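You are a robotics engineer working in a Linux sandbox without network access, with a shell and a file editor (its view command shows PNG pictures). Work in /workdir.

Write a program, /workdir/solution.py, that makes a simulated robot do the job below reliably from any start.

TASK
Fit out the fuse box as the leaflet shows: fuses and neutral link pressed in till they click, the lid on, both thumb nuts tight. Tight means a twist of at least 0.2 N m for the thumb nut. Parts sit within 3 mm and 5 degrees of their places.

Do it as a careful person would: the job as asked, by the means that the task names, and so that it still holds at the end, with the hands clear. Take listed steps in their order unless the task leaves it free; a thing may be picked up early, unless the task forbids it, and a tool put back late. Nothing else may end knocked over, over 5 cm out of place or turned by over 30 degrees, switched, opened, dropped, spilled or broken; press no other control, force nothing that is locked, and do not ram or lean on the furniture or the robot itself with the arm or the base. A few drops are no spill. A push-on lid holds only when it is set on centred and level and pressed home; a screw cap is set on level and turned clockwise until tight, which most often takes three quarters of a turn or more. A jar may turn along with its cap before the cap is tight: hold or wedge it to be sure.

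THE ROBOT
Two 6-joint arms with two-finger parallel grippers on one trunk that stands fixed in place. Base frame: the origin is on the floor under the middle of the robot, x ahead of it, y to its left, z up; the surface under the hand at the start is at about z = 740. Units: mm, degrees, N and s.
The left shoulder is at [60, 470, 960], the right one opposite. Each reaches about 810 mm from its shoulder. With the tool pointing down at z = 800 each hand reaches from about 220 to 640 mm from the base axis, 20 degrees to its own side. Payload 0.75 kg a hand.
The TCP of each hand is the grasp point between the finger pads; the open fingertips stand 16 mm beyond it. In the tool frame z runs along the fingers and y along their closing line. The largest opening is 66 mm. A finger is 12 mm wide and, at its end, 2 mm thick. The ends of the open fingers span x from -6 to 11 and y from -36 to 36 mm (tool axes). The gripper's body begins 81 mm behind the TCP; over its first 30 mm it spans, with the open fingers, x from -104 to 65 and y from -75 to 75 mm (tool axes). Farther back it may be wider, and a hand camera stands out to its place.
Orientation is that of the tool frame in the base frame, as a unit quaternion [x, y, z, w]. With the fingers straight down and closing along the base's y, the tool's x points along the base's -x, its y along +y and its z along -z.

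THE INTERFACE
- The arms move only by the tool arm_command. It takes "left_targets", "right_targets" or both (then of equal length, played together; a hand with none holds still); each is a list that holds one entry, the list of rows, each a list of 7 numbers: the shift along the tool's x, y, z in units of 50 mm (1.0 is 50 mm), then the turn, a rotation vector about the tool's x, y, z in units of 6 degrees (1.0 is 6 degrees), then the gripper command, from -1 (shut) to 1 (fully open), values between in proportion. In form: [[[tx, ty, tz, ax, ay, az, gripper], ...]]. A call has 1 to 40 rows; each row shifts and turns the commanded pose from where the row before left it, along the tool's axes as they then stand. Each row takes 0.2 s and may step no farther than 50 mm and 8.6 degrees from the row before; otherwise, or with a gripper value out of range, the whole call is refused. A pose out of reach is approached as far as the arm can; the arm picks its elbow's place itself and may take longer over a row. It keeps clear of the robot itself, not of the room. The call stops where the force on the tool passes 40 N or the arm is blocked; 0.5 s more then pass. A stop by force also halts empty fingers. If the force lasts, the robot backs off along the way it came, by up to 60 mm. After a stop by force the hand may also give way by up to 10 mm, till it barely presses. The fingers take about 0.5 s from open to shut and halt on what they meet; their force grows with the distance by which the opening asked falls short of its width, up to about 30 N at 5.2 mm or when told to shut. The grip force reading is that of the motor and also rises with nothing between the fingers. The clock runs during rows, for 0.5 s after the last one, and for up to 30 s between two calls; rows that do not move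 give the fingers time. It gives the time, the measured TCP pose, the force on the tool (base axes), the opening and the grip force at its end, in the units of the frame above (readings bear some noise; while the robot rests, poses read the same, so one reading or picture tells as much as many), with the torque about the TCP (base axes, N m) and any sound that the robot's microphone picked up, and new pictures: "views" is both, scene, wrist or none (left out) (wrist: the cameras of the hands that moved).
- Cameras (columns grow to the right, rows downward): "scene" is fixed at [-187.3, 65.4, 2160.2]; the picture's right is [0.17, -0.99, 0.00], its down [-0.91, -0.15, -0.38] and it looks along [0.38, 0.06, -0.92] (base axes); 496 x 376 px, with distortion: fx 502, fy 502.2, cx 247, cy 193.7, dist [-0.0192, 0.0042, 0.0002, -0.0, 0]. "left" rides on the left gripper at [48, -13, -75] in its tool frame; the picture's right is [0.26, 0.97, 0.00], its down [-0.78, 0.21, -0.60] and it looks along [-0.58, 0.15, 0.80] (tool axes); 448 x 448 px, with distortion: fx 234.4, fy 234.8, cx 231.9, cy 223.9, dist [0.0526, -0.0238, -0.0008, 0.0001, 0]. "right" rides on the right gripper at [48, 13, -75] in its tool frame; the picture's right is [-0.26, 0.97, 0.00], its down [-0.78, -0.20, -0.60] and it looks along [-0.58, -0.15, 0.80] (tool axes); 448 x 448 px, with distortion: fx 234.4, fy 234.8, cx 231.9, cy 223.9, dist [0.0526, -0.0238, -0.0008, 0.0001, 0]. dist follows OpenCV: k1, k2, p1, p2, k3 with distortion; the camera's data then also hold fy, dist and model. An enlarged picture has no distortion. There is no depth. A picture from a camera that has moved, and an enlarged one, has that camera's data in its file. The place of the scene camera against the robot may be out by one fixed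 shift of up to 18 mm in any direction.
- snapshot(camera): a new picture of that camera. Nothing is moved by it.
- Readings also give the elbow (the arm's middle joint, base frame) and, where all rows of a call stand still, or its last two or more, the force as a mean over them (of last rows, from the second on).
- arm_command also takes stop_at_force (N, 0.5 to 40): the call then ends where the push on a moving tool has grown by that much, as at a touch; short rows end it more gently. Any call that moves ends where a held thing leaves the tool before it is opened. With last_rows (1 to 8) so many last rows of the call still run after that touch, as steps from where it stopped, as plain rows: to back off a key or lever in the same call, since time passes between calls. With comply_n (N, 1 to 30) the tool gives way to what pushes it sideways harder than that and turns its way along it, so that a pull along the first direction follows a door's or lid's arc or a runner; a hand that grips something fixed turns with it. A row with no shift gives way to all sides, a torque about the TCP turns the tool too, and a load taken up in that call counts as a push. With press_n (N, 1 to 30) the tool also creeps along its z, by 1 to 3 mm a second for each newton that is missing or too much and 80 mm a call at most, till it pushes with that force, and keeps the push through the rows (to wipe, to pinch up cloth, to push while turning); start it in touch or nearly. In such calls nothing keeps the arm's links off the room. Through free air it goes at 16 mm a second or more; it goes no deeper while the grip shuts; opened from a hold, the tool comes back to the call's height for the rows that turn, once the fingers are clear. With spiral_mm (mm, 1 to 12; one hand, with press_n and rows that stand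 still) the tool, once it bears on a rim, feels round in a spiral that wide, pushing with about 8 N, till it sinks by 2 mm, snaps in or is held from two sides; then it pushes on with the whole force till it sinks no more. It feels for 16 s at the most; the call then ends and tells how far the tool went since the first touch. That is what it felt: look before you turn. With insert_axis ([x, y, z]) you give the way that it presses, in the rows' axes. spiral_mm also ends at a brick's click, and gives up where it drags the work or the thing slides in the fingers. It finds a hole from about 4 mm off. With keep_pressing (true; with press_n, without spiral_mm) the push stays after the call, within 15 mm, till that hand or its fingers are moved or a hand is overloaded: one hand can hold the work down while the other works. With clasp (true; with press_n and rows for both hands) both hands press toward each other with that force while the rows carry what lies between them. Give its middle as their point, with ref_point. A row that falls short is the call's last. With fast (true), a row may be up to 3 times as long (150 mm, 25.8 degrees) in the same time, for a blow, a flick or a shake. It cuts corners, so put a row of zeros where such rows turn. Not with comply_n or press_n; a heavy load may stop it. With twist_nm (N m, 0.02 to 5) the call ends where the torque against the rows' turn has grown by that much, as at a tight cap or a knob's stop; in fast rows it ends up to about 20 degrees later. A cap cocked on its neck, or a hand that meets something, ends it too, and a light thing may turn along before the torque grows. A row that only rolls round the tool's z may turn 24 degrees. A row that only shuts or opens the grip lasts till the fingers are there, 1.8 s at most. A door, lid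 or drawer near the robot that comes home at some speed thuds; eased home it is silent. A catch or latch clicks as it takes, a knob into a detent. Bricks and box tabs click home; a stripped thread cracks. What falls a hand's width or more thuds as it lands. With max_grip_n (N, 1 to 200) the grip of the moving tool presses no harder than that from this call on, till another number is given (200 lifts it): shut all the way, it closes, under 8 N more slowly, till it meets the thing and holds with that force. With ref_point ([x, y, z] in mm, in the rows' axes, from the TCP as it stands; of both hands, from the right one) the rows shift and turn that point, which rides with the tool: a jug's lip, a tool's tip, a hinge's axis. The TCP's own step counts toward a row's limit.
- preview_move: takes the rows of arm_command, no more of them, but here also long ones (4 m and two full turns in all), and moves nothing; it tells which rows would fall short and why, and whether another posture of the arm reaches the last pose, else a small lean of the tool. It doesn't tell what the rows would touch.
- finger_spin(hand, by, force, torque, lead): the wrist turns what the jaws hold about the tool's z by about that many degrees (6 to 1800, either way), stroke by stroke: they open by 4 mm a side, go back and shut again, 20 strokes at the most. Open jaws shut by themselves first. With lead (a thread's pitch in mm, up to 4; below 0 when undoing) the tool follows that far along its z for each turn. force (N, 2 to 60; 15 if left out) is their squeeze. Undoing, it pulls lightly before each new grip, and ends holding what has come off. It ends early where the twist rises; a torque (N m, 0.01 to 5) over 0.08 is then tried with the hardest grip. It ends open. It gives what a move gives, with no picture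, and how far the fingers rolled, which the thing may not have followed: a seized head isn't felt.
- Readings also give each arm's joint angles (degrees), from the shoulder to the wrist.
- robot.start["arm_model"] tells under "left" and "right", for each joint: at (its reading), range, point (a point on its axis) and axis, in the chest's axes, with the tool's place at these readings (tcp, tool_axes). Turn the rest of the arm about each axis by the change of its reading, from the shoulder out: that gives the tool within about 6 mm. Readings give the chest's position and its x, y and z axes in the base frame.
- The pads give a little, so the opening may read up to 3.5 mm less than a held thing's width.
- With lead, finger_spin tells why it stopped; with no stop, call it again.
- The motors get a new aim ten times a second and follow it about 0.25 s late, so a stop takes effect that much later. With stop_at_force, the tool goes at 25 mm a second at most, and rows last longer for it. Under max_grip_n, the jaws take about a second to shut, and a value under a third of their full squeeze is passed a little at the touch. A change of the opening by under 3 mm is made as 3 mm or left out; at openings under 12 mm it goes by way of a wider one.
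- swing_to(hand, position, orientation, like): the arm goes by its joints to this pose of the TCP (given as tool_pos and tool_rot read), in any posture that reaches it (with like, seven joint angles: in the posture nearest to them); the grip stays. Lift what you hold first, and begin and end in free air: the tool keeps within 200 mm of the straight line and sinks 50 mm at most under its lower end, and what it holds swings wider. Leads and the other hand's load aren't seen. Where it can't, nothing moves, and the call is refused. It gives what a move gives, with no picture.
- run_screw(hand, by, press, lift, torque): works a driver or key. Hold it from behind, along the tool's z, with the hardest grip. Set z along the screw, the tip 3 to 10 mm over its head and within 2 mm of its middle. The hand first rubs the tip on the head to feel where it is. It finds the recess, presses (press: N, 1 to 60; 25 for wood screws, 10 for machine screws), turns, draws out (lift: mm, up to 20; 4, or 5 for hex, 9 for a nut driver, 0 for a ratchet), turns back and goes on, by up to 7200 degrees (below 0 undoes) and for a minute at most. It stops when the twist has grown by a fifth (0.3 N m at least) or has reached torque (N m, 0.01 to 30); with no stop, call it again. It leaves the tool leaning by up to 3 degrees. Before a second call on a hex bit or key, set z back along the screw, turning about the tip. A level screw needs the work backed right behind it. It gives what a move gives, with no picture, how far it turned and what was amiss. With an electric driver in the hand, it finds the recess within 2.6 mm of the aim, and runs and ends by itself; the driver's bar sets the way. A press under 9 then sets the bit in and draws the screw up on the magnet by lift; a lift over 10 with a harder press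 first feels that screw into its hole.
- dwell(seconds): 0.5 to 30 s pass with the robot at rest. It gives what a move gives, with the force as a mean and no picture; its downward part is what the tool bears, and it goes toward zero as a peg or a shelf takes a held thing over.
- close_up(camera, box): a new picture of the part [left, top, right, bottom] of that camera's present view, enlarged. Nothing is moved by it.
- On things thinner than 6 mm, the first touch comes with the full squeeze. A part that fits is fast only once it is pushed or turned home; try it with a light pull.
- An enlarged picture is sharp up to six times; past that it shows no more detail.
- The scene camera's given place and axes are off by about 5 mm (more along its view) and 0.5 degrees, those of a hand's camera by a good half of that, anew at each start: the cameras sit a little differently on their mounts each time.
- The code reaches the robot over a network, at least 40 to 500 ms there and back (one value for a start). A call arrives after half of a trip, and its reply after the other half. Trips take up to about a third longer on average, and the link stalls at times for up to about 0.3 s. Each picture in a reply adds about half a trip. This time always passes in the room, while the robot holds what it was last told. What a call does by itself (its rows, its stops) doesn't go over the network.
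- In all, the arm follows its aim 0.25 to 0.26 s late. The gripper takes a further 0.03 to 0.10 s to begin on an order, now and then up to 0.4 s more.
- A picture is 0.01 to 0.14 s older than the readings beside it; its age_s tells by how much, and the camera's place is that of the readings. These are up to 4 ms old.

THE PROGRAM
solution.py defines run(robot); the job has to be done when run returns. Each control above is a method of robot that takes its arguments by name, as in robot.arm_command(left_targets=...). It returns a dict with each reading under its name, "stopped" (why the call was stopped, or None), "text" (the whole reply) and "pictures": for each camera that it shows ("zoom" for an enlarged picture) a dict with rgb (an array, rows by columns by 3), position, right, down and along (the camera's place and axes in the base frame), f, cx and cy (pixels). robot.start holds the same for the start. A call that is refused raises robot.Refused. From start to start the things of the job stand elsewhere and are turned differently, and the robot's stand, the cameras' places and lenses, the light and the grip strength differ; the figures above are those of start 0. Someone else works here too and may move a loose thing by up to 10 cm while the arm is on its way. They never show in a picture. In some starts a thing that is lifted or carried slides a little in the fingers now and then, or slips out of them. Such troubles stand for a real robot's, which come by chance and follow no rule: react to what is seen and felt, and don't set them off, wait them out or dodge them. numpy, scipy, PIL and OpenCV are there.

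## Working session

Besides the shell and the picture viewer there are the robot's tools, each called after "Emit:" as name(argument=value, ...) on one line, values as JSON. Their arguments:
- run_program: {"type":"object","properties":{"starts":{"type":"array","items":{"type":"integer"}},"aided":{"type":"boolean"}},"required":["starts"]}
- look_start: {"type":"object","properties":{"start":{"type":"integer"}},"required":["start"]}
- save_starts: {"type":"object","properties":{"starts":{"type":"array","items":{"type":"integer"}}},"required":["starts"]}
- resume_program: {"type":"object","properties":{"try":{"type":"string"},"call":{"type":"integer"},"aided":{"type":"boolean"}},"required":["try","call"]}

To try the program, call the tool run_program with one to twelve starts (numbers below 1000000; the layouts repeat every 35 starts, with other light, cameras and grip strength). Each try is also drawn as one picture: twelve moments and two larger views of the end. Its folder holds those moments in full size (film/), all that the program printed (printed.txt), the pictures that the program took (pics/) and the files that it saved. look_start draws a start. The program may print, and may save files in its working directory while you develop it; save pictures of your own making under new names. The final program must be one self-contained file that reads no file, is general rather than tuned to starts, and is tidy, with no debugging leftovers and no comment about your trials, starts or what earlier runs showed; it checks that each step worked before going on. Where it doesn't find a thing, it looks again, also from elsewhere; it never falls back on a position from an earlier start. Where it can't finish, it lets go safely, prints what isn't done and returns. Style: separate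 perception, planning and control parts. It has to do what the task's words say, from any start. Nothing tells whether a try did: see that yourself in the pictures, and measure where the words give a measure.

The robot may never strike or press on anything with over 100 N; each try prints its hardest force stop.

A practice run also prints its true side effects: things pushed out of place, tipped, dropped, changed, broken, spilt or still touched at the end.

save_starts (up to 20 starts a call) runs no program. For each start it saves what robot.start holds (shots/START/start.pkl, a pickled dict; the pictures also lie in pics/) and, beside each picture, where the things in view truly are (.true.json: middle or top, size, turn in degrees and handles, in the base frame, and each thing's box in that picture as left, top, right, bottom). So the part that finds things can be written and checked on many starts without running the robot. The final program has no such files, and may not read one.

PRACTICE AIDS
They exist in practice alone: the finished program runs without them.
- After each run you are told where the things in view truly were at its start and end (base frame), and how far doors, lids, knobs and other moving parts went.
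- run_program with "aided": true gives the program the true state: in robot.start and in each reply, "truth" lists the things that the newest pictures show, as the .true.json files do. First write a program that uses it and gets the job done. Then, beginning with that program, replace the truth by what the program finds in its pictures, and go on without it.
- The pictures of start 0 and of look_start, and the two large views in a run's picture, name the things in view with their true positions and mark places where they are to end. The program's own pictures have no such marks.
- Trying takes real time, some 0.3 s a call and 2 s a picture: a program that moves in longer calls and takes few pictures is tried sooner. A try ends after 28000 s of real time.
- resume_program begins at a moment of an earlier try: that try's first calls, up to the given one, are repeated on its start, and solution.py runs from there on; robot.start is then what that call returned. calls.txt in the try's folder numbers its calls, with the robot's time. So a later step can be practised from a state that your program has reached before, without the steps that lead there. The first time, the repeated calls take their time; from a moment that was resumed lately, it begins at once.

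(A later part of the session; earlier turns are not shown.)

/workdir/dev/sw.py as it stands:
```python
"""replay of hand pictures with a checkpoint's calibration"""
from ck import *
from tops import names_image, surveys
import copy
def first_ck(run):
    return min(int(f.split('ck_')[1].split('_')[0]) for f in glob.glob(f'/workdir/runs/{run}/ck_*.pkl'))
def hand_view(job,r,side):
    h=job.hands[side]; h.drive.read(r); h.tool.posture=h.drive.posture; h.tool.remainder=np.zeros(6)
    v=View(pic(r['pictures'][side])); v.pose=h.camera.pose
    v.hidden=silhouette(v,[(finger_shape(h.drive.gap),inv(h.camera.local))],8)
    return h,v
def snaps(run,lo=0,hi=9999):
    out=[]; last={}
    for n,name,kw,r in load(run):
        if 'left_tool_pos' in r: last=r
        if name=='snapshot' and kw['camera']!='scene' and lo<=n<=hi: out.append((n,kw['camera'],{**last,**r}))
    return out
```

```bash
cd /workdir; cat src/25_kinds.py
```

```text
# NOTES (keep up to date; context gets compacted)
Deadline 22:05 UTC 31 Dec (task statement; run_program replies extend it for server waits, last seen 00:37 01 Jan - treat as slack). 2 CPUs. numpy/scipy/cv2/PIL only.


# =====================================================================================
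# The kinds of things: how they lie, how they are found and held, and where they belong.
# =====================================================================================

TIP = np.array([3.5, 0.0, 16.0])


class Grip:
    """The tool's pose in a thing's frame and the width between the fingers. Only a grip that fits may
    be used to put the thing into the box."""

    def __init__(self, T, width, cost, fits):
        self.pose, self.width, self.cost, self.fits = T, width, cost, fits
        self.to_take, self.to_leave = min(width + 14, 66), min(max(width + 7, 14), 66)


def pinch(axis, width, tips, leans, way_in=-EZ, cost=0.0, fits=True, tip=TIP, lift=0.0):
    """Grips that close along an axis with the fingertips at given points, leaning about that axis.
    A share of lift raises the leaning ones, whose corners reach lower."""
    grips = []
    for point, lean, sign in itertools.product(tips, leans, SIGNS):
        z = rot(lean * axis) @ way_in
        R = np.c_[np.cross(sign * axis, z), sign * axis, z]
        grips.append(Grip(pose(point - R @ tip + lift * abs(np.sin(lean * RAD)) * EZ, R), width, cost, fits))
    return grips


class Kind:
    """mark is a patch to look for: its colour's name, its middle, its radius and how far off it may seem.
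    rests are turns that leave the thing lying on a table, each with the headings to be told apart; in those
    of falls it lies only after a fall. twins are the headings at which it is the same again; after a flip
    it only looks much the same. Its weight is in N. guise is the shape to search for, if that is another."""

    def __init__(self, name, shape, mark, rests, grips=(), twins=(0, 180), falls=(), flips=(), weight=0.0, guise=None):
        self.name, self.shape, self.grips, self.flips, self.weight = name, shape, grips, flips, weight
        self.guise = guise or shape
        self.colour, self.mark, self.mark_radius, self.slack = mark
        self.twins = [turn(z=a) for a in twins]
        self.hull = Solid(shape.points, GREY).skin(shape.radius / 6)
        self.rests, self.falls = ([(self.grounded(T), headings) for T, headings in lies] for lies in (rests, falls))

    def lies(self, fallen):
        return self.rests + self.falls * fallen

    def grounded(self, T):
        """The pose raised or lowered till the thing just touches the plane z = 0."""
        return shift(z=-apply(T, self.shape.points)[:, 2].min()) @ T

    def settled(self, T):
        """The pose on the table that a thing falls into from T."""
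        ups = [(rest @ twin)[2, :3] for rest, _ in self.lies(True) for twin in self.twins]
        up = T[:3, :3] @ max(ups, key=lambda up: up @ T[2, :3])
        return shift(z=TABLE_Z) @ self.grounded(nudge(T, np.r_[0, 0, 0, unit(np.cross(up, EZ)) * angle(up, EZ)]))


UPRIGHT, ON_SIDE, ON_END, UPSIDE_DOWN = turn(), turn(x=90), turn(y=90), turn(x=180)
HALF_ROUND, ALL_ROUND, FACING = range(0, 180, 12), range(0, 360, 12), range(-30, 31, 5)
LEANS = (-50, -40, -30, -20, -10, 0, 10, 20, 30, 40, 50)


def sideways(width, height, ahead, up):
    """Grips from foot to top on a thing that lies on its side. At the farthest lean the fingertips go
    ahead of its middle and up from it by so much."""
    return [grip for s in SIGNS for lean in (*LEANS, -45, 45) for grip in
            pinch(EZ, width, [(-s * ahead * lean / 50, -s * up * abs(lean) / 50, height)], [lean], s * EY, 1.0, False)]


def endways(width, y, z, leans, cost):
    """Grips on the two ends of a thing, beside its blades. At a lean of 90 they come straight at its side."""
    return [grip for s in SIGNS for grip in pinch(-s * EX, width, [(0, s * y, z)], leans, cost=cost, fits=False)]


def grommet_kind(name, half):
    return Kind(name, grommet_shape(half), ("black", (0, 0, 13), 12, 12), [(UPRIGHT, HALF_ROUND)],
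                pinch(EY, 17.9, [(0, 0, 13)], LEANS) + pinch(EY, 17.9, [(0, 0, 18)], (*LEANS, -35, 35), cost=1.5)
                + pinch(EY, 17.9, [(-7, 0, 17), (7, 0, 17)], (-42, -36, 36, 42), cost=4.0)
                + pinch(EX, 2 * half, [(0, 0, 12)], LEANS[1::2], cost=3.0, fits=False)
                + pinch(EX, 2 * half, [(0, 0, 13)], (-90, -50, -45, 45, 50, 90), cost=3.0, fits=False)
                + sideways(25.5, 12.75, 0, 0), falls=[(ON_SIDE, HALF_ROUND), (ON_END, HALF_ROUND)])


def cover_kind(name, colour):
    return Kind(name + " cover", cover_shape(colour), (name, (0, 0, 12), 35, 24), [(UPRIGHT, range(0, 180, 5))],
                pinch(EX, 43.4, [(0, 0, 12)], LEANS, lift=4) + pinch(EY, 11.4, [(0, 0, 12)], LEANS, lift=4)
                + pinch(EY, 11.4, [(-14, 0, 12), (14, 0, 12)], LEANS, cost=2.0, lift=4)
                + pinch(EX, 43.4, [(0, 0, 15)], (-104, -70, -63, 63, 70, 104), cost=2.0, fits=False),
                falls=[(turn(x=104.4), range(0, 360, 5))])


BOX = Kind("fuse box", box_shape(), ("brown", (0, 0, 30), 55, 40), [(UPRIGHT, FACING)])
LEAFLET = Kind("leaflet", leaflet_shape(), ("pale", (40, 0, 80), 70, 130), [(UPRIGHT, FACING)])
RACK = Kind("rack", rack_shape(), ("brown", (0, 0, 35), 35, 25), [(UPRIGHT, FACING)], guise=rack_shape(RACK_SLOTS))
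WIDE_GROMMET, NARROW_GROMMET = grommet_kind("wide grommet", 27), grommet_kind("narrow grommet", 19)
FUSE = Kind("fuse", fuse_shape(), ("pale", (0, 0, 20), 16, 12),
            [(UPRIGHT, HALF_ROUND), (ON_SIDE, ALL_ROUND), (UPSIDE_DOWN, ())],
            pinch(EY, 28.2, [(0, 0, 23)], LEANS) + pinch(EY, 28.2, [(0, 0, 28)], LEANS, cost=1.0) + sideways(39.6, 20, 7, 5)
            + endways(55.8, 5.5, 28.5, (40, 45, 50), 0.0) + endways(55.8, 8, 24, [70], 3.0)
            + endways(55.8, 8, 13, [110], 3.0) + endways(55.8, 7, 8, (120, 130, 140), 3.0),
            flips=[shift(z=40) @ UPSIDE_DOWN])
LINK = Kind("neutral link", link_shape(), ("blue", (0, 0, 22), 16, 9), [(UPRIGHT, HALF_ROUND), (ON_SIDE, ALL_ROUND)],
            pinch(EY, 13.6, [(0, 0, 31)], LEANS, lift=4) + pinch(EX, 43.6, [(0, 0, 35)], (*LEANS, -45, 45), cost=0.5)
            + sideways(47.4, 24, -8, 0) + endways(43.6, 0, 36, (60, 75, 90), 1.0)
            + endways(54.4, 6, 6.5, (120, 130, 140), 4.0) + pinch(EY, 21.6, [(0, 0, 14)], (160, 180, 200), fits=False),
            falls=[(UPSIDE_DOWN, HALF_ROUND)])
PARTITION = Kind("partition", partition_shape(), ("brown", (0, 0, 33), 25, 12),
                 [(UPRIGHT, HALF_ROUND)], pinch(EY, 3, [(0, 0, 53)], LEANS, lift=3)
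                 + pinch(EY, 3, [(-15, 0, 53), (15, 0, 53)], LEANS, cost=1.0, lift=3)
                 + pinch(EY, 3, [(-28, 0, 51), (28, 0, 51)], (*LEANS, -60, 60), cost=2.0, fits=False),
                 falls=[(ON_SIDE, HALF_ROUND)])
GREEN_COVER, YELLOW_COVER = cover_kind("green", GREEN), cover_kind("yellow", YELLOW)
LID = Kind("lid", lid_shape(), ("yellow", (-51, 0, LID_HEIGHT), 8, 10), [(UPRIGHT, range(0, 360, 5))],
           pinch(EX, 15, [(0, 0, 61)], LEANS[1:-1]), twins=[0], weight=3.0)
NUT_WIDTH = 27.0
NUT = Kind("thumb nut", nut_shape(), ("red", (0, 0, 14), 9, 4), [(UPRIGHT, [0])],
           [grip for axis in (rot(a * EZ) @ EY for a in range(0, 180, 30))
            for grip in pinch(axis, NUT_WIDTH, [(0, 0, 5)], [0], tip=TIP * EZ)
            + pinch(axis, NUT_WIDTH, [(0, 0, 10)], (-45, -30, -15, 15, 30, 45), cost=1.0, fits=False)
            + pinch(axis, NUT_WIDTH, [(0, 0, 12)], (-135, 135, 180), cost=1.0, fits=False)]
           + pinch(EX, NUT_WIDTH, [(0, 0, 12)], (-105, -90, -75, -60, 60, 75, 90, 105), cost=1.0, fits=False)
           + sideways(20, 10, 0, 0), range(0, 360, 30),
           [(turn(x=57), range(0, 360, 20)), (ON_SIDE, range(0, 360, 20)), (UPSIDE_DOWN, [0])])


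class Seat:
    """A place in the box for one thing. entry is how high above it the thing first has to fit. half is half
    the length of what goes in, where that fits closely from end to end."""

    LEAD_COSTS = {-8.0: 0.0, 8.0: 0.0, -5.0: 6.0, 5.0: 6.0}

    def __init__(self, name, kind, T, entry, presses=(12, 24, 31), half=0.0, clicks=False):
        self.name, self.kind, self.pose, self.entry, self.presses = name, kind, T, entry, presses
        self.half, self.clicks = half, clicks

    def receives(self, T, aim):
        """Whether a thing at a pose from the seat's is inside the mouth with both ends, as it was aimed to be."""
        reach = self.half or min(self.kind.shape.high[0], 48)
        ends = np.array([(-reach, 0, 0), (reach, 0, 0)])
        offsets = apply(T, ends) - ends
        return np.abs(offsets[:, :2]).max() < 3.2 and offsets[:, 2].max() < max(aim[2, 3] + 4, self.entry - 9)

    @staticmethod
    def holds(T, share=1.0):
        """Whether a thing at a pose from the seat's is within a share of the tolerance. It can't be too low."""
        miss = between(np.eye(4), T)
        miss[2] = max(miss[2], 0)
        return np.linalg.norm(miss[:3]) < 3 * share and np.linalg.norm(miss[3:]) < 5 * share

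    def way_in(self, lead, sway):
        """Poses, from the seat's, that lead the thing into the mouth. A close fit goes in by the corner at one
        end, which is then drawn up against its side of the mouth; lead is that end and how far it dips.
        A loose fit sways on its way down."""
        end, dip = np.sign(lead), abs(lead)
        if not self.half:
            phases, heights = np.linspace(0, 4 * np.pi, 17), np.linspace(5, -9, 17)
            return [shift(end * sway * np.sin(phase), 0.5 * sway * np.sin(phase / 2), self.entry + height)
                    for phase, height in zip(phases, heights)][::1 if sway else 4]
        slant, beyond = np.degrees(np.arcsin(dip / 2 / self.half)), 2 + 0.5 * sway
        keys = ((0, -3, 5, 1), (4, -3, 1.5 - dip, 1), (8, beyond, 1 - dip, 1), (10, beyond, 1 - dip, 1),
                (14, beyond, -3 - dip, 0.5), (18, 0, -15, 0))
        rows, *columns = np.transpose(keys)
        return [shift(end * (self.half + x), 0, self.entry + z) @ turn(y=end * slant * share) @ shift(-end * self.half)
                for x, z, share in np.transpose([np.interp(np.arange(19), rows, column) for column in columns])]


ACROSS, FIRMLY = turn(z=90), (26, 32, 37, 42)
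LID_SEAT = Seat("lid", LID, shift(z=WALL_TOP), 12.5)
STEPS = (
    [Seat("far left grommet", NARROW_GROMMET, shift(93.05, 30, 10) @ ACROSS, 26, FIRMLY, half=14),
     Seat("far right grommet", NARROW_GROMMET, shift(93.05, -34, 10) @ ACROSS, 26, FIRMLY, half=14),
     Seat("near grommet", WIDE_GROMMET, shift(-93.05, 0, 10) @ ACROSS, 26, FIRMLY, half=22)],
    [*(Seat(f"fuse L{k + 1}", FUSE, shift(0, y, 15.2), 27.5, FIRMLY, clicks=True) for k, y in enumerate(WAYS[:3])),
     Seat("neutral link", LINK, shift(0, WAYS[3], 15.2), 27.5, FIRMLY, clicks=True)],
    [Seat(f"partition {k + 1}", PARTITION, shift(0, y, 6), 22, half=44) for k, y in enumerate(sorted(GUIDES))],
    [Seat("green cover", GREEN_COVER, shift(58, 0, 29.9) @ ACROSS, 13.2),
     Seat("yellow cover", YELLOW_COVER, shift(-58, 0, 29.9) @ ACROSS, 13.2)],
    [LID_SEAT],
    [Seat(name + " thumb nut", NUT, shift(x, y, WALL_TOP + LID_HEIGHT), STUD_TOP - WALL_TOP - LID_HEIGHT)
     for name, (x, y) in zip(("far", "near"), POSTS)],
)
```

```bash
cd /workdir/dev && (OMP_NUM_THREADS=1 timeout 560 python3 bench.py hand 025_start38 025_start53 025_start47 > ../tmp/hb1.txt 2>&1 &) ; (OMP_NUM_THREADS=1 timeout 560 python3 bench.py hand 025_start42 025_start44 025_start52 > ../tmp/hb2.txt 2>&1 &); sleep 100; cat ../tmp/hb1.txt ../tmp/hb2.txt
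```

```text
025_start38 ['fuse n40 v0.9 s0.32 d472', 'narrow grommet n18 v0.9 s0.26 d555'] 42 hits
025_start53 ['fuse n48 v1.0 s0.16 d512', 'narrow grommet n22 v0.1 s0.00 d341 FALSE 0.70', 'narrow grommet n28 v0.8 s0.00 d375 FALSE 0.70', 'narrow grommet n28 v0.1 s0.00 d333 FALSE 0.70', 'wide grommet n22 v0.3 s0.00 d342 FALSE 0.40'] 38 hits
025_start42 [] 22 hits
025_start44 ['fuse n14 v1.0 s0.00 d326 FALSE 0.50', 'narrow grommet n14 v1.0 s0.00 d384'] 24 hits
025_start52 ['lid n24 v1.0 s0.15 d438'] 21 hits
```

```bash
cd /workdir && grep -c TROUBLE runs/02[45]_*/dev.txt | tr '\n' ' '; echo; grep -h TROUBLE runs/02[2-5]_*/dev.txt | sed 's/^ *[0-9]* *[0-9]*s //' | sort | uniq -c | sort -rn | head -30; grep -n "left the fingers" runs/0*/dev.txt | head -30
```

```text
runs/024_start0/dev.txt:0 runs/024_start1/dev.txt:1 runs/024_start10/dev.txt:0 runs/024_start12/dev.txt:7 runs/024_start14/dev.txt:0 runs/024_start15/dev.txt:1 runs/024_start16/dev.txt:2 runs/024_start17/dev.txt:7 runs/024_start18/dev.txt:3 runs/024_start19/dev.txt:0 runs/024_start2/dev.txt:1 runs/024_start41/dev.txt:2 runs/025_start38/dev.txt:6 runs/025_start39/dev.txt:0 runs/025_start40/dev.txt:0 runs/025_start42/dev.txt:1 runs/025_start43/dev.txt:3 runs/025_start44/dev.txt:0 runs/025_start46/dev.txt:0 runs/025_start47/dev.txt:1 runs/025_start48/dev.txt:1 runs/025_start50/dev.txt:1 runs/025_start52/dev.txt:2 runs/025_start53/dev.txt:7 
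     12 TROUBLE no way to bring a partition to its seat
     12 TROUBLE no way to bring a green cover to its seat
     10 TROUBLE the narrow grommet isn't where it was
      8 TROUBLE test drop
      6 TROUBLE no way to bring a narrow grommet to its seat
      4 TROUBLE the fingers didn't close on the fuse
      4 TROUBLE stopped in row 5 (right hand): the held thing left the tool; the commanded pose is now the measured one
      4 TROUBLE no way to bring a thumb nut to its seat
      3 TROUBLE the right arm was held up
      3 TROUBLE the narrow grommet didn't enter
      2 TROUBLE the left arm was held up
      2 TROUBLE the fuse isn't where it was
      2 TROUBLE stopped in row 5 (left hand): the held thing left the tool; the commanded pose is now the measured one
      2 TROUBLE something is in the way of the narrow grommet
      1 TROUBLE the wide grommet didn't go home
      1 TROUBLE the thumb nut has come off
      1 TROUBLE the lid isn't where it was
      1 TROUBLE the green cover didn't go home
      1 TROUBLE the fingers didn't close on the yellow cover
      1 TROUBLE the fingers didn't close on the thumb nut
      1 TROUBLE the fingers didn't close on the partition
      1 TROUBLE the fingers didn't close on the neutral link
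      1 TROUBLE stopped in row 24 (right hand): the held thing left the tool; the commanded pose is now the measured one
      1 TROUBLE something is in the way of the fingers at the narrow grommet
      1 TROUBLE something is in the way of the fingers at the fuse
```

```bash
cd /workdir && for f in $(grep -l "left the tool" runs/0*/dev.txt); do echo "== $f"; grep -v "see" $f | grep -B7 -A12 "left the tool" | cut -c1-170 | grep -v "^--" | grep -E "TAKE|FIT|TROUBLE|SPOT|shut|rows|put_down|hand_over" | cut -c1-130 | head -14; done 2>&1 | head -120
```

```text
== runs/019_start6/dev.txt
 177   616s TAKE right fuse#11 [ 381.7 -259.3  754.5] width 55.8 lean 45 q [ 10.8  39.3 106.   46.7  61.8  37.2]
 178   620s     r rows 16 at [ 410.1 -308.1  833.2] miss [-0.3  0.8  0.4  0.1  0.3 -0.1] F [-2.2 -0.2 -0.8] gap 66.1  
 180   623s     r rows  6 at [ 392.5 -271.4  788.1] miss [ 1.4  0.5  1.3 -0.2 -0.3  0.1] F [ 1.3  1.  -0.9] gap 66.1  
 182   626s     r rows  4 at [ 391.3 -272.8  769. ] miss [ 0.2 -0.4  0.2  0.1 -0.1  0. ] F [-1.7  0.4 -0.7] gap 66.1  
 183   627s    shut 55.4 33.1
 184   629s TROUBLE stopped in row 5 (right hand): the held thing left the tool; the commanded pose is now the measured one
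 187   633s     r rows  3 at [ 392.2 -272.8  810.3] miss [-0.1  0.1  1.  -0.1 -0.1 -0. ] F [ 1.2  0.2 -0.1] gap 14.0  
 188   638s     r rows 21 at [ 218.9 -758.7 1100.9] miss [-1.   1.   0.8  0.1  0.   0.1] F [-0.2 -0.3  0.2] gap 14.0  
 196   648s TAKE right fuse#11 [ 385.3 -260.3  754.5] width 55.8 lean 45 q [ 10.9  40.2 103.7  44.8  63.7  37.4]
 198   653s     r rows 20 at [ 415.5 -307.7  833.4] miss [-0.5  1.   0.7  0.1  0.   0.1] F [ 3.   0.6 -1. ] gap 66.1  
 200   657s     r rows  6 at [ 393.3 -273.8  787.4] miss [ 0.5  0.6  0.5  0.1 -0.2 -0.1] F [ 4.6  1.3 -1.5] gap 66.1  
 202   660s     r rows  4 at [ 392.  -274.8  768.3] miss [-1.4 -0.4 -0.6 -0.2  0.2 -0.1] F [-3.6 -0.9  0.9] gap 66.1  
 265   816s     l rows  4 at [409.7  53.9 777.2] miss [-0.6  0.8 -1.7  0.1  0.3  0.1] F [ 2.6 -4.1 -2.1] gap 41.9  
 266   818s    shut 27.4 33.1
== runs/020_start6/dev.txt
 104   354s     l rows 23 at [ 218.9  761.  1098.8] miss [-1.3  0.8 -1.1 -0.1 -0.2 -0.2] F [ 1.2  1.6 -0.2] gap 25.0  
 106   362s     r rows 29 at [ 401.8 -244.2  834.2] miss [ 1.3  0.6  1.5  0.3 -0.1 -0.2] F [1.2 1.6 0.5] gap 66.1  
 108   366s     r rows  6 at [ 438.7 -237.5  786.3] miss [-0.8  0.3 -0.6 -0.1 -0.2  0.5] F [-1.1 -0.2 -0.8] gap 66.1  
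 110   370s     r rows  4 at [ 440.3 -239.3  768.9] miss [ 0.7 -1.4  0.1 -0.  -0.  -0.1] F [-1.  -1.6 -0.2] gap 66.1  
 111   371s     r rows  1 at [ 438.9 -238.5  767.6] miss [-0.8 -0.6 -1.2 -0.4  0.3  0.1] F [-1.9 -2.4  0. ] gap 66.1  
 112   373s    shut 55.3 33.2
 113   375s TROUBLE stopped in row 5 (right hand): the held thing left the tool; the commanded pose is now the measured one
 116   380s     r rows  3 at [ 441.8 -233.9  807.5] miss [ 1.5  1.7  0.1  0.2 -0.3  0.4] F [ 2.3  2.6 -3.5] gap 14.0  
 117   388s     r rows 36 at [ 219.8 -760.7 1099.9] miss [-0.3 -0.5 -0.1 -0.2  0.   0.2] F [-0.7 -0.8 -0.7] gap 14.0  
 125   409s TAKE right fuse#9 [ 457.8 -233.7  754.5] width 55.8 lean 45 q [  41.4   30.8  127.2 -129.3   25.7  -25.2]
 127   422s     r rows 35 at [ 403.3 -242.2  834.6] miss [ 2.   1.3  1.9  0.2 -0.3 -0.1] F [ 1.3  0.9 -0.6] gap 65.9  
 129   425s     r rows  6 at [ 439.2 -238.4  786.7] miss [-0.6 -1.5 -0.  -0.2  0.1 -0.1] F [-1.7 -1.3 -0.9] gap 65.9  
 131   428s     r rows  4 at [ 439.5 -235.7  769.3] miss [-0.5  1.   0.4  0.1 -0.2  0.2] F [0.  0.  0.6] gap 65.9  
== runs/022_start8/dev.txt
 147   574s     l rows  4 at [342.6 -39.1 778.9] miss [ 0.5  0.7 -0.4  0.3 -0.1  0.1] F [ 1.3 -0.8 -0.1] gap 42.2  
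 148   577s    shut 27.4 32.4
 149   580s     l rows  3 at [341.6 -36.7 794.7] miss [-1.   2.4 -4.3  0.7  0.2 -0.3] F [ 2.2 -3.2 -3.3] gap 27.4  
 149   580s FIT left fuse L1 lean -10 q [ 36.2  28.1 104.8  -7.3  39.8  44.6] offsets [ 0.9 -0.3  0.7 -1.9 -1.  -1.1]
 150   583s TROUBLE stopped in row 5 (left hand): the held thing left the tool; the commanded pose is now the measured one
 153   588s     l rows  3 at [341.1 -32.2 898.4] miss [-1.4 -0.4  0.7 -0.2 -0.1 -0.3] F [ 4.  -6.9  0.2] gap 13.9  
 154   595s     l rows 31 at [ 220.3  758.  1099.4] miss [ 0.2 -1.8 -0.8 -0.  -0.2 -0. ] F [1.5 2.6 1.9] gap 13.9  
 167   616s TAKE left fuse#9 [349.6 -26.3 763.9] width 28.2 lean 0 q [ 58.9  60.   45.3   1.9  75.3 -20.4]
 169   626s     l rows 32 at [349.3 -32.  860.2] miss [-0.8 -2.2  1.2 -0.7 -0.2 -0.1] F [ 0.   1.1 -1.2] gap 42.0  
 171   631s     l rows  4 at [347.8 -29.7 812.1] miss [-2.3  0.3 -0.6  0.2  0.1 -0.1] F [-4.5 10.1 -0.7] gap 42.0  
 173   635s     l rows  1 at [350.3 -30.8 812. ] miss [ 0.3 -0.7 -0.7 -0.1 -0.1  0.2] F [ 1.5 -3.5 -0.7] gap 42.0  
== runs/024_start16/dev.txt
 106   536s     r rows 18 at [ 458.3 -399.8  833. ] miss [ 0.1  0.6  0.3  0.1  0.2 -0.2] F [ 4.2 -1.4 -1.9] gap 66.0  
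 108   543s     r rows  6 at [ 441.1 -365.8  785.9] miss [ 0.2  0.1 -0.7  0.1 -0.1  0. ] F [-0.9 -0.4 -0.8] gap 66.0  
 110   548s     r rows  4 at [ 442.2 -365.6  768. ] miss [ 1.6  0.2 -0.6 -0.1 -0.1 -0.1] F [-0.4  0.2 -1.6] gap 66.0  
 111   550s     r rows  1 at [ 442.4 -365.3  769.5] miss [ 1.8  0.5  0.9  0.2 -0.4  0.2] F [ 3.1  0.2 -2.2] gap 66.0  
 112   552s     r rows  1 at [ 439.2 -365.7  767.2] miss [-1.4  0.2 -1.5 -0.1  0.2 -0.1] F [ 6.5 -1.  -4.3] gap 66.0  
 113   554s    shut 55.4 33.2
 114   558s TROUBLE stopped in row 5 (right hand): the held thing left the tool; the commanded pose is now the measured one
 117   562s     r rows  3 at [ 437.9 -366.   808.5] miss [-0.5 -0.   1.4 -0.1  0.  -0.1] F [-3.2 -0.1 -0.6] gap 13.9  
 118   568s     r rows 19 at [ 221.3 -759.4 1101.2] miss [ 1.2  0.3  1.7 -0.  -0.2  0.2] F [ 1.8 -3.1  0.6] gap 13.9  
 125   581s   SPOT fuse#9 [ 429.2 -350.1  754.5] up [ 0.  1. -0.] yaw 22
 126   590s TAKE right fuse#9 [ 429.2 -350.1  754.5] width 55.8 lean 45 q [ -5.2  41.6 100.   46.2  67.7  37.6]
 255  1074s     l rows 28 at [ 221.   758.  1102.8] miss [ 1.2 -2.3  2.7  0.1  0.1 -0.2] F [0.7 0.9 0.2] gap 35.4  
 257  1082s     r rows 22 at [ 352.3 -338.7  824.1] miss [-1.   0.   0.6  0.2  0.  -0.2] F [-1.9 -0.2 -0.5] gap 58.0  
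 259  1086s     r rows  5 at [ 317.6 -339.7  778.8] miss [ 3.3  0.5 -0.5  0.1 -0.2 -0.2] F [ 3.6  1.5 -0.9] gap 58.0  
== runs/024_start2/dev.txt
 246  1073s     r rows 31 at [ 219.5 -760.7 1103.5] miss [-0.3 -0.3  3.  -0.5 -0.4 -0. ] F [ 1.  -2.9  2.4] gap 57.3  
 249  1085s     l rows 40 at [297.7  -2.5 867. ] miss [-1.5 -2.   0.3 -0.   0.2 -0.6] F [-3.6  4.9 -2.2] gap 27.3  
 251  1090s     l rows  5 at [300.8  -4.7 813. ] miss [ 1.3 -2.   0.6 -0.2 -0.3 -0.2] F [ 3.5 -6.3 -0.1] gap 27.3  
 253  1094s     l rows  1 at [299.7  -3.  812.5] miss [ 0.3 -0.2  0.2  0.  -0.2 -0. ] F [ 1.6 -4.1 -0.4] gap 27.3  
 254  1096s     l rows  6 at [299.5  -3.9 788.1] miss [ 0.  -1.1  1.5 -0.2  0.1 -0.1] F [ 0.6 -0.8 -0.2] gap 27.3  
 255  1098s    shut 13.3 32.9
 256  1101s TROUBLE stopped in row 5 (left hand): the held thing left the tool; the commanded pose is now the measured one
 259  1107s     l rows  3 at [300.   -3.4 828.2] miss [-0.2  0.8 -0.1 -0.   0.  -0. ] F [ 0.5 -1.2 -1.2] gap 14.0  
 260  1116s     l rows 31 at [ 219.   758.2 1098.1] miss [-1.  -1.2 -1.4 -0.   0.3  0.1] F [0.4 1.9 0.2] gap 14.0  
 271  1130s   SPOT neutral link#6 [304.6  -3.3 763.7] up [-0. -0.  1.] yaw 31
 272  1135s TAKE left neutral link#6 [304.6  -3.3 763.7] width 13.6 lean 0 q [62.2 48.  67.8 -0.5 67.4 93.1]
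== runs/024_start41/dev.txt
 131   586s     l rows 22 at [ 220.1  757.5 1101.5] miss [-0.1 -2.3  1.6  0.2 -0.3 -0.2] F [-1.1 -1.8 -1.2] gap 24.8  
 133   596s     r rows 29 at [ 401.9 -247.8  833.5] miss [-0.4 -2.2  0.9 -0.1  0.2 -0.3] F [ 0.2 -0.3 -0.5] gap 65.9  
 135   602s     r rows  6 at [ 440.2 -239.   786.9] miss [-0.9 -1.   0.2  0.   0.   0. ] F [-0.9 -0.5 -1. ] gap 65.9  
 137   607s     r rows  4 at [ 440.2 -239.   767.4] miss [-1.1 -1.3 -1.3 -0.3  0.3  0.2] F [-1.4 -1.  -1.8] gap 65.9  
 138   609s     r rows  1 at [ 442.  -238.7  769.9] miss [ 0.8 -0.9  1.1  0.1 -0.2 -0.3] F [-1.5 -0.3 -0.2] gap 65.9  
 139   611s    shut 55.4 33.3
 140   614s TROUBLE stopped in row 5 (right hand): the held thing left the tool; the commanded pose is now the measured one
 143   619s     r rows  3 at [ 443.1 -234.1  810.8] miss [ 1.   1.   0.2  0.3 -0.1 -0.2] F [ 1.5  2.2 -0.9] gap 14.0  
 144   628s     r rows 36 at [ 220.8 -759.6 1101.4] miss [ 0.6  0.6  1.6 -0.3 -0.  -0.2] F [ 1.2 -1.5  0.3] gap 14.0  
 155   642s   SPOT fuse#9 [ 458.  -232.4  754.5] up [ 0.  1. -0.] yaw -76
 156   651s TAKE right fuse#9 [ 458.  -232.4  754.5] width 55.8 lean 45 q [  39.9   30.4  128.4 -138.5   24.5  -20.7]
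== runs/025_start43/dev.txt
 167   778s     l rows 23 at [ 220.8  758.1 1100.2] miss [ 1.2 -1.8  0.6  0.1 -0.   0. ] F [0.4 2.1 1.1] gap 35.4  
 169   787s     r rows 27 at [261.9 -98.4 848.9] miss [-2.9 -2.6 -1.  -0.  -0.  -0. ] F [-2.3 -3.7  0.3] gap 54.0  
 171   793s     r rows  5 at [256.2 -92.4 793. ] miss [ 0.7  0.4 -0.1 -0.1 -0.3 -0. ] F [ 0.3  0.6 -1.7] gap 54.0  
 173   798s     r rows  5 at [254.9 -94.  769.8] miss [-0.6 -1.3 -0.9 -0.4  0.1 -0.1] F [ 1.  -0.6 -1.9] gap 54.0  
 174   800s     r rows  1 at [254.7 -92.7 771.2] miss [-0.8  0.   0.5  0.   0.3  0.1] F [ 0.1 -0.4 -1.7] gap 54.0  
 175   802s    shut 39.4 33.0
 176   806s TROUBLE stopped in row 5 (right hand): the held thing left the tool; the commanded pose is now the measured one
 179   811s     r rows  3 at [255.9 -95.  810.7] miss [ 1.1 -1.8 -0.2 -0.2  0.2  0.2] F [ 0.5  0.8 -1.1] gap 14.0  
 180   818s     r rows 28 at [ 217.  -760.7 1099.2] miss [-2.4 -1.  -0.3 -0.3 -0.2 -0.4] F [ 0.3 -0.8 -0.9] gap 14.0  
 192   844s   SPOT fuse#10 [250.3 -95.4 754.5] up [0. 1. 0.] yaw -19
 193   857s TAKE right fuse#10 [250.3 -95.4 754.5] width 39.6 lean 10 q [ 58.9  33.9 100.3  11.5  47.   72.9]
== runs/025_start48/dev.txt
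 286  1173s     r rows  5 at [ 383.1 -132.5  763.6] miss [-1.7 -0.9  0.8 -0.   0.  -0. ] F [-6.  -7.6  1.1] gap 58.0  
 287  1174s     r rows  1 at [ 383.1 -133.1  760.7] miss [-1.7 -1.7 -2.1 -0.3  0.2 -0. ] F [-4.1 -5.8 -0.5] gap 58.0  
 288  1176s     r rows  1 at [ 385.6 -132.1  762.8] miss [ 0.7 -0.6  0.  -0.   0.   0.1] F [ 1.7  2.  -0.2] gap 58.0  
 289  1178s    shut 43.2 31.8
 290  1180s     r rows  3 at [ 385.1 -132.8  782.2] miss [-0.6 -0.7 -0.6 -0.1 -0.1 -0. ] F [-3.3 -3.7 -1.2] gap 43.2  
 290  1180s   put_down right
 291  1191s TROUBLE stopped in row 24 (right hand): the held thing left the tool; the commanded pose is now the measured one
 294  1195s     r rows  3 at [319.   -6.4 837.1] miss [ 0.   0.7 -3.6 -0.   0.4  0.4] F [-1.7 -1.9 -2.1] gap 14.0  
 295  1202s     r rows 30 at [ 221.2 -763.  1104.4] miss [ 1.2 -2.9  4.4 -0.4 -0.3  0. ] F [ 1.3 -2.7  2.1] gap 14.0  
 306  1213s   SPOT neutral link#6 [303.   27.7 763.7] up [-0. -0. -1.] yaw 167
 307  1222s TAKE left neutral link#6 [303.   27.7 763.7] width 54.4 lean 40 q [ 46.7  34.  106.6  68.7  35.6  65.4]
```

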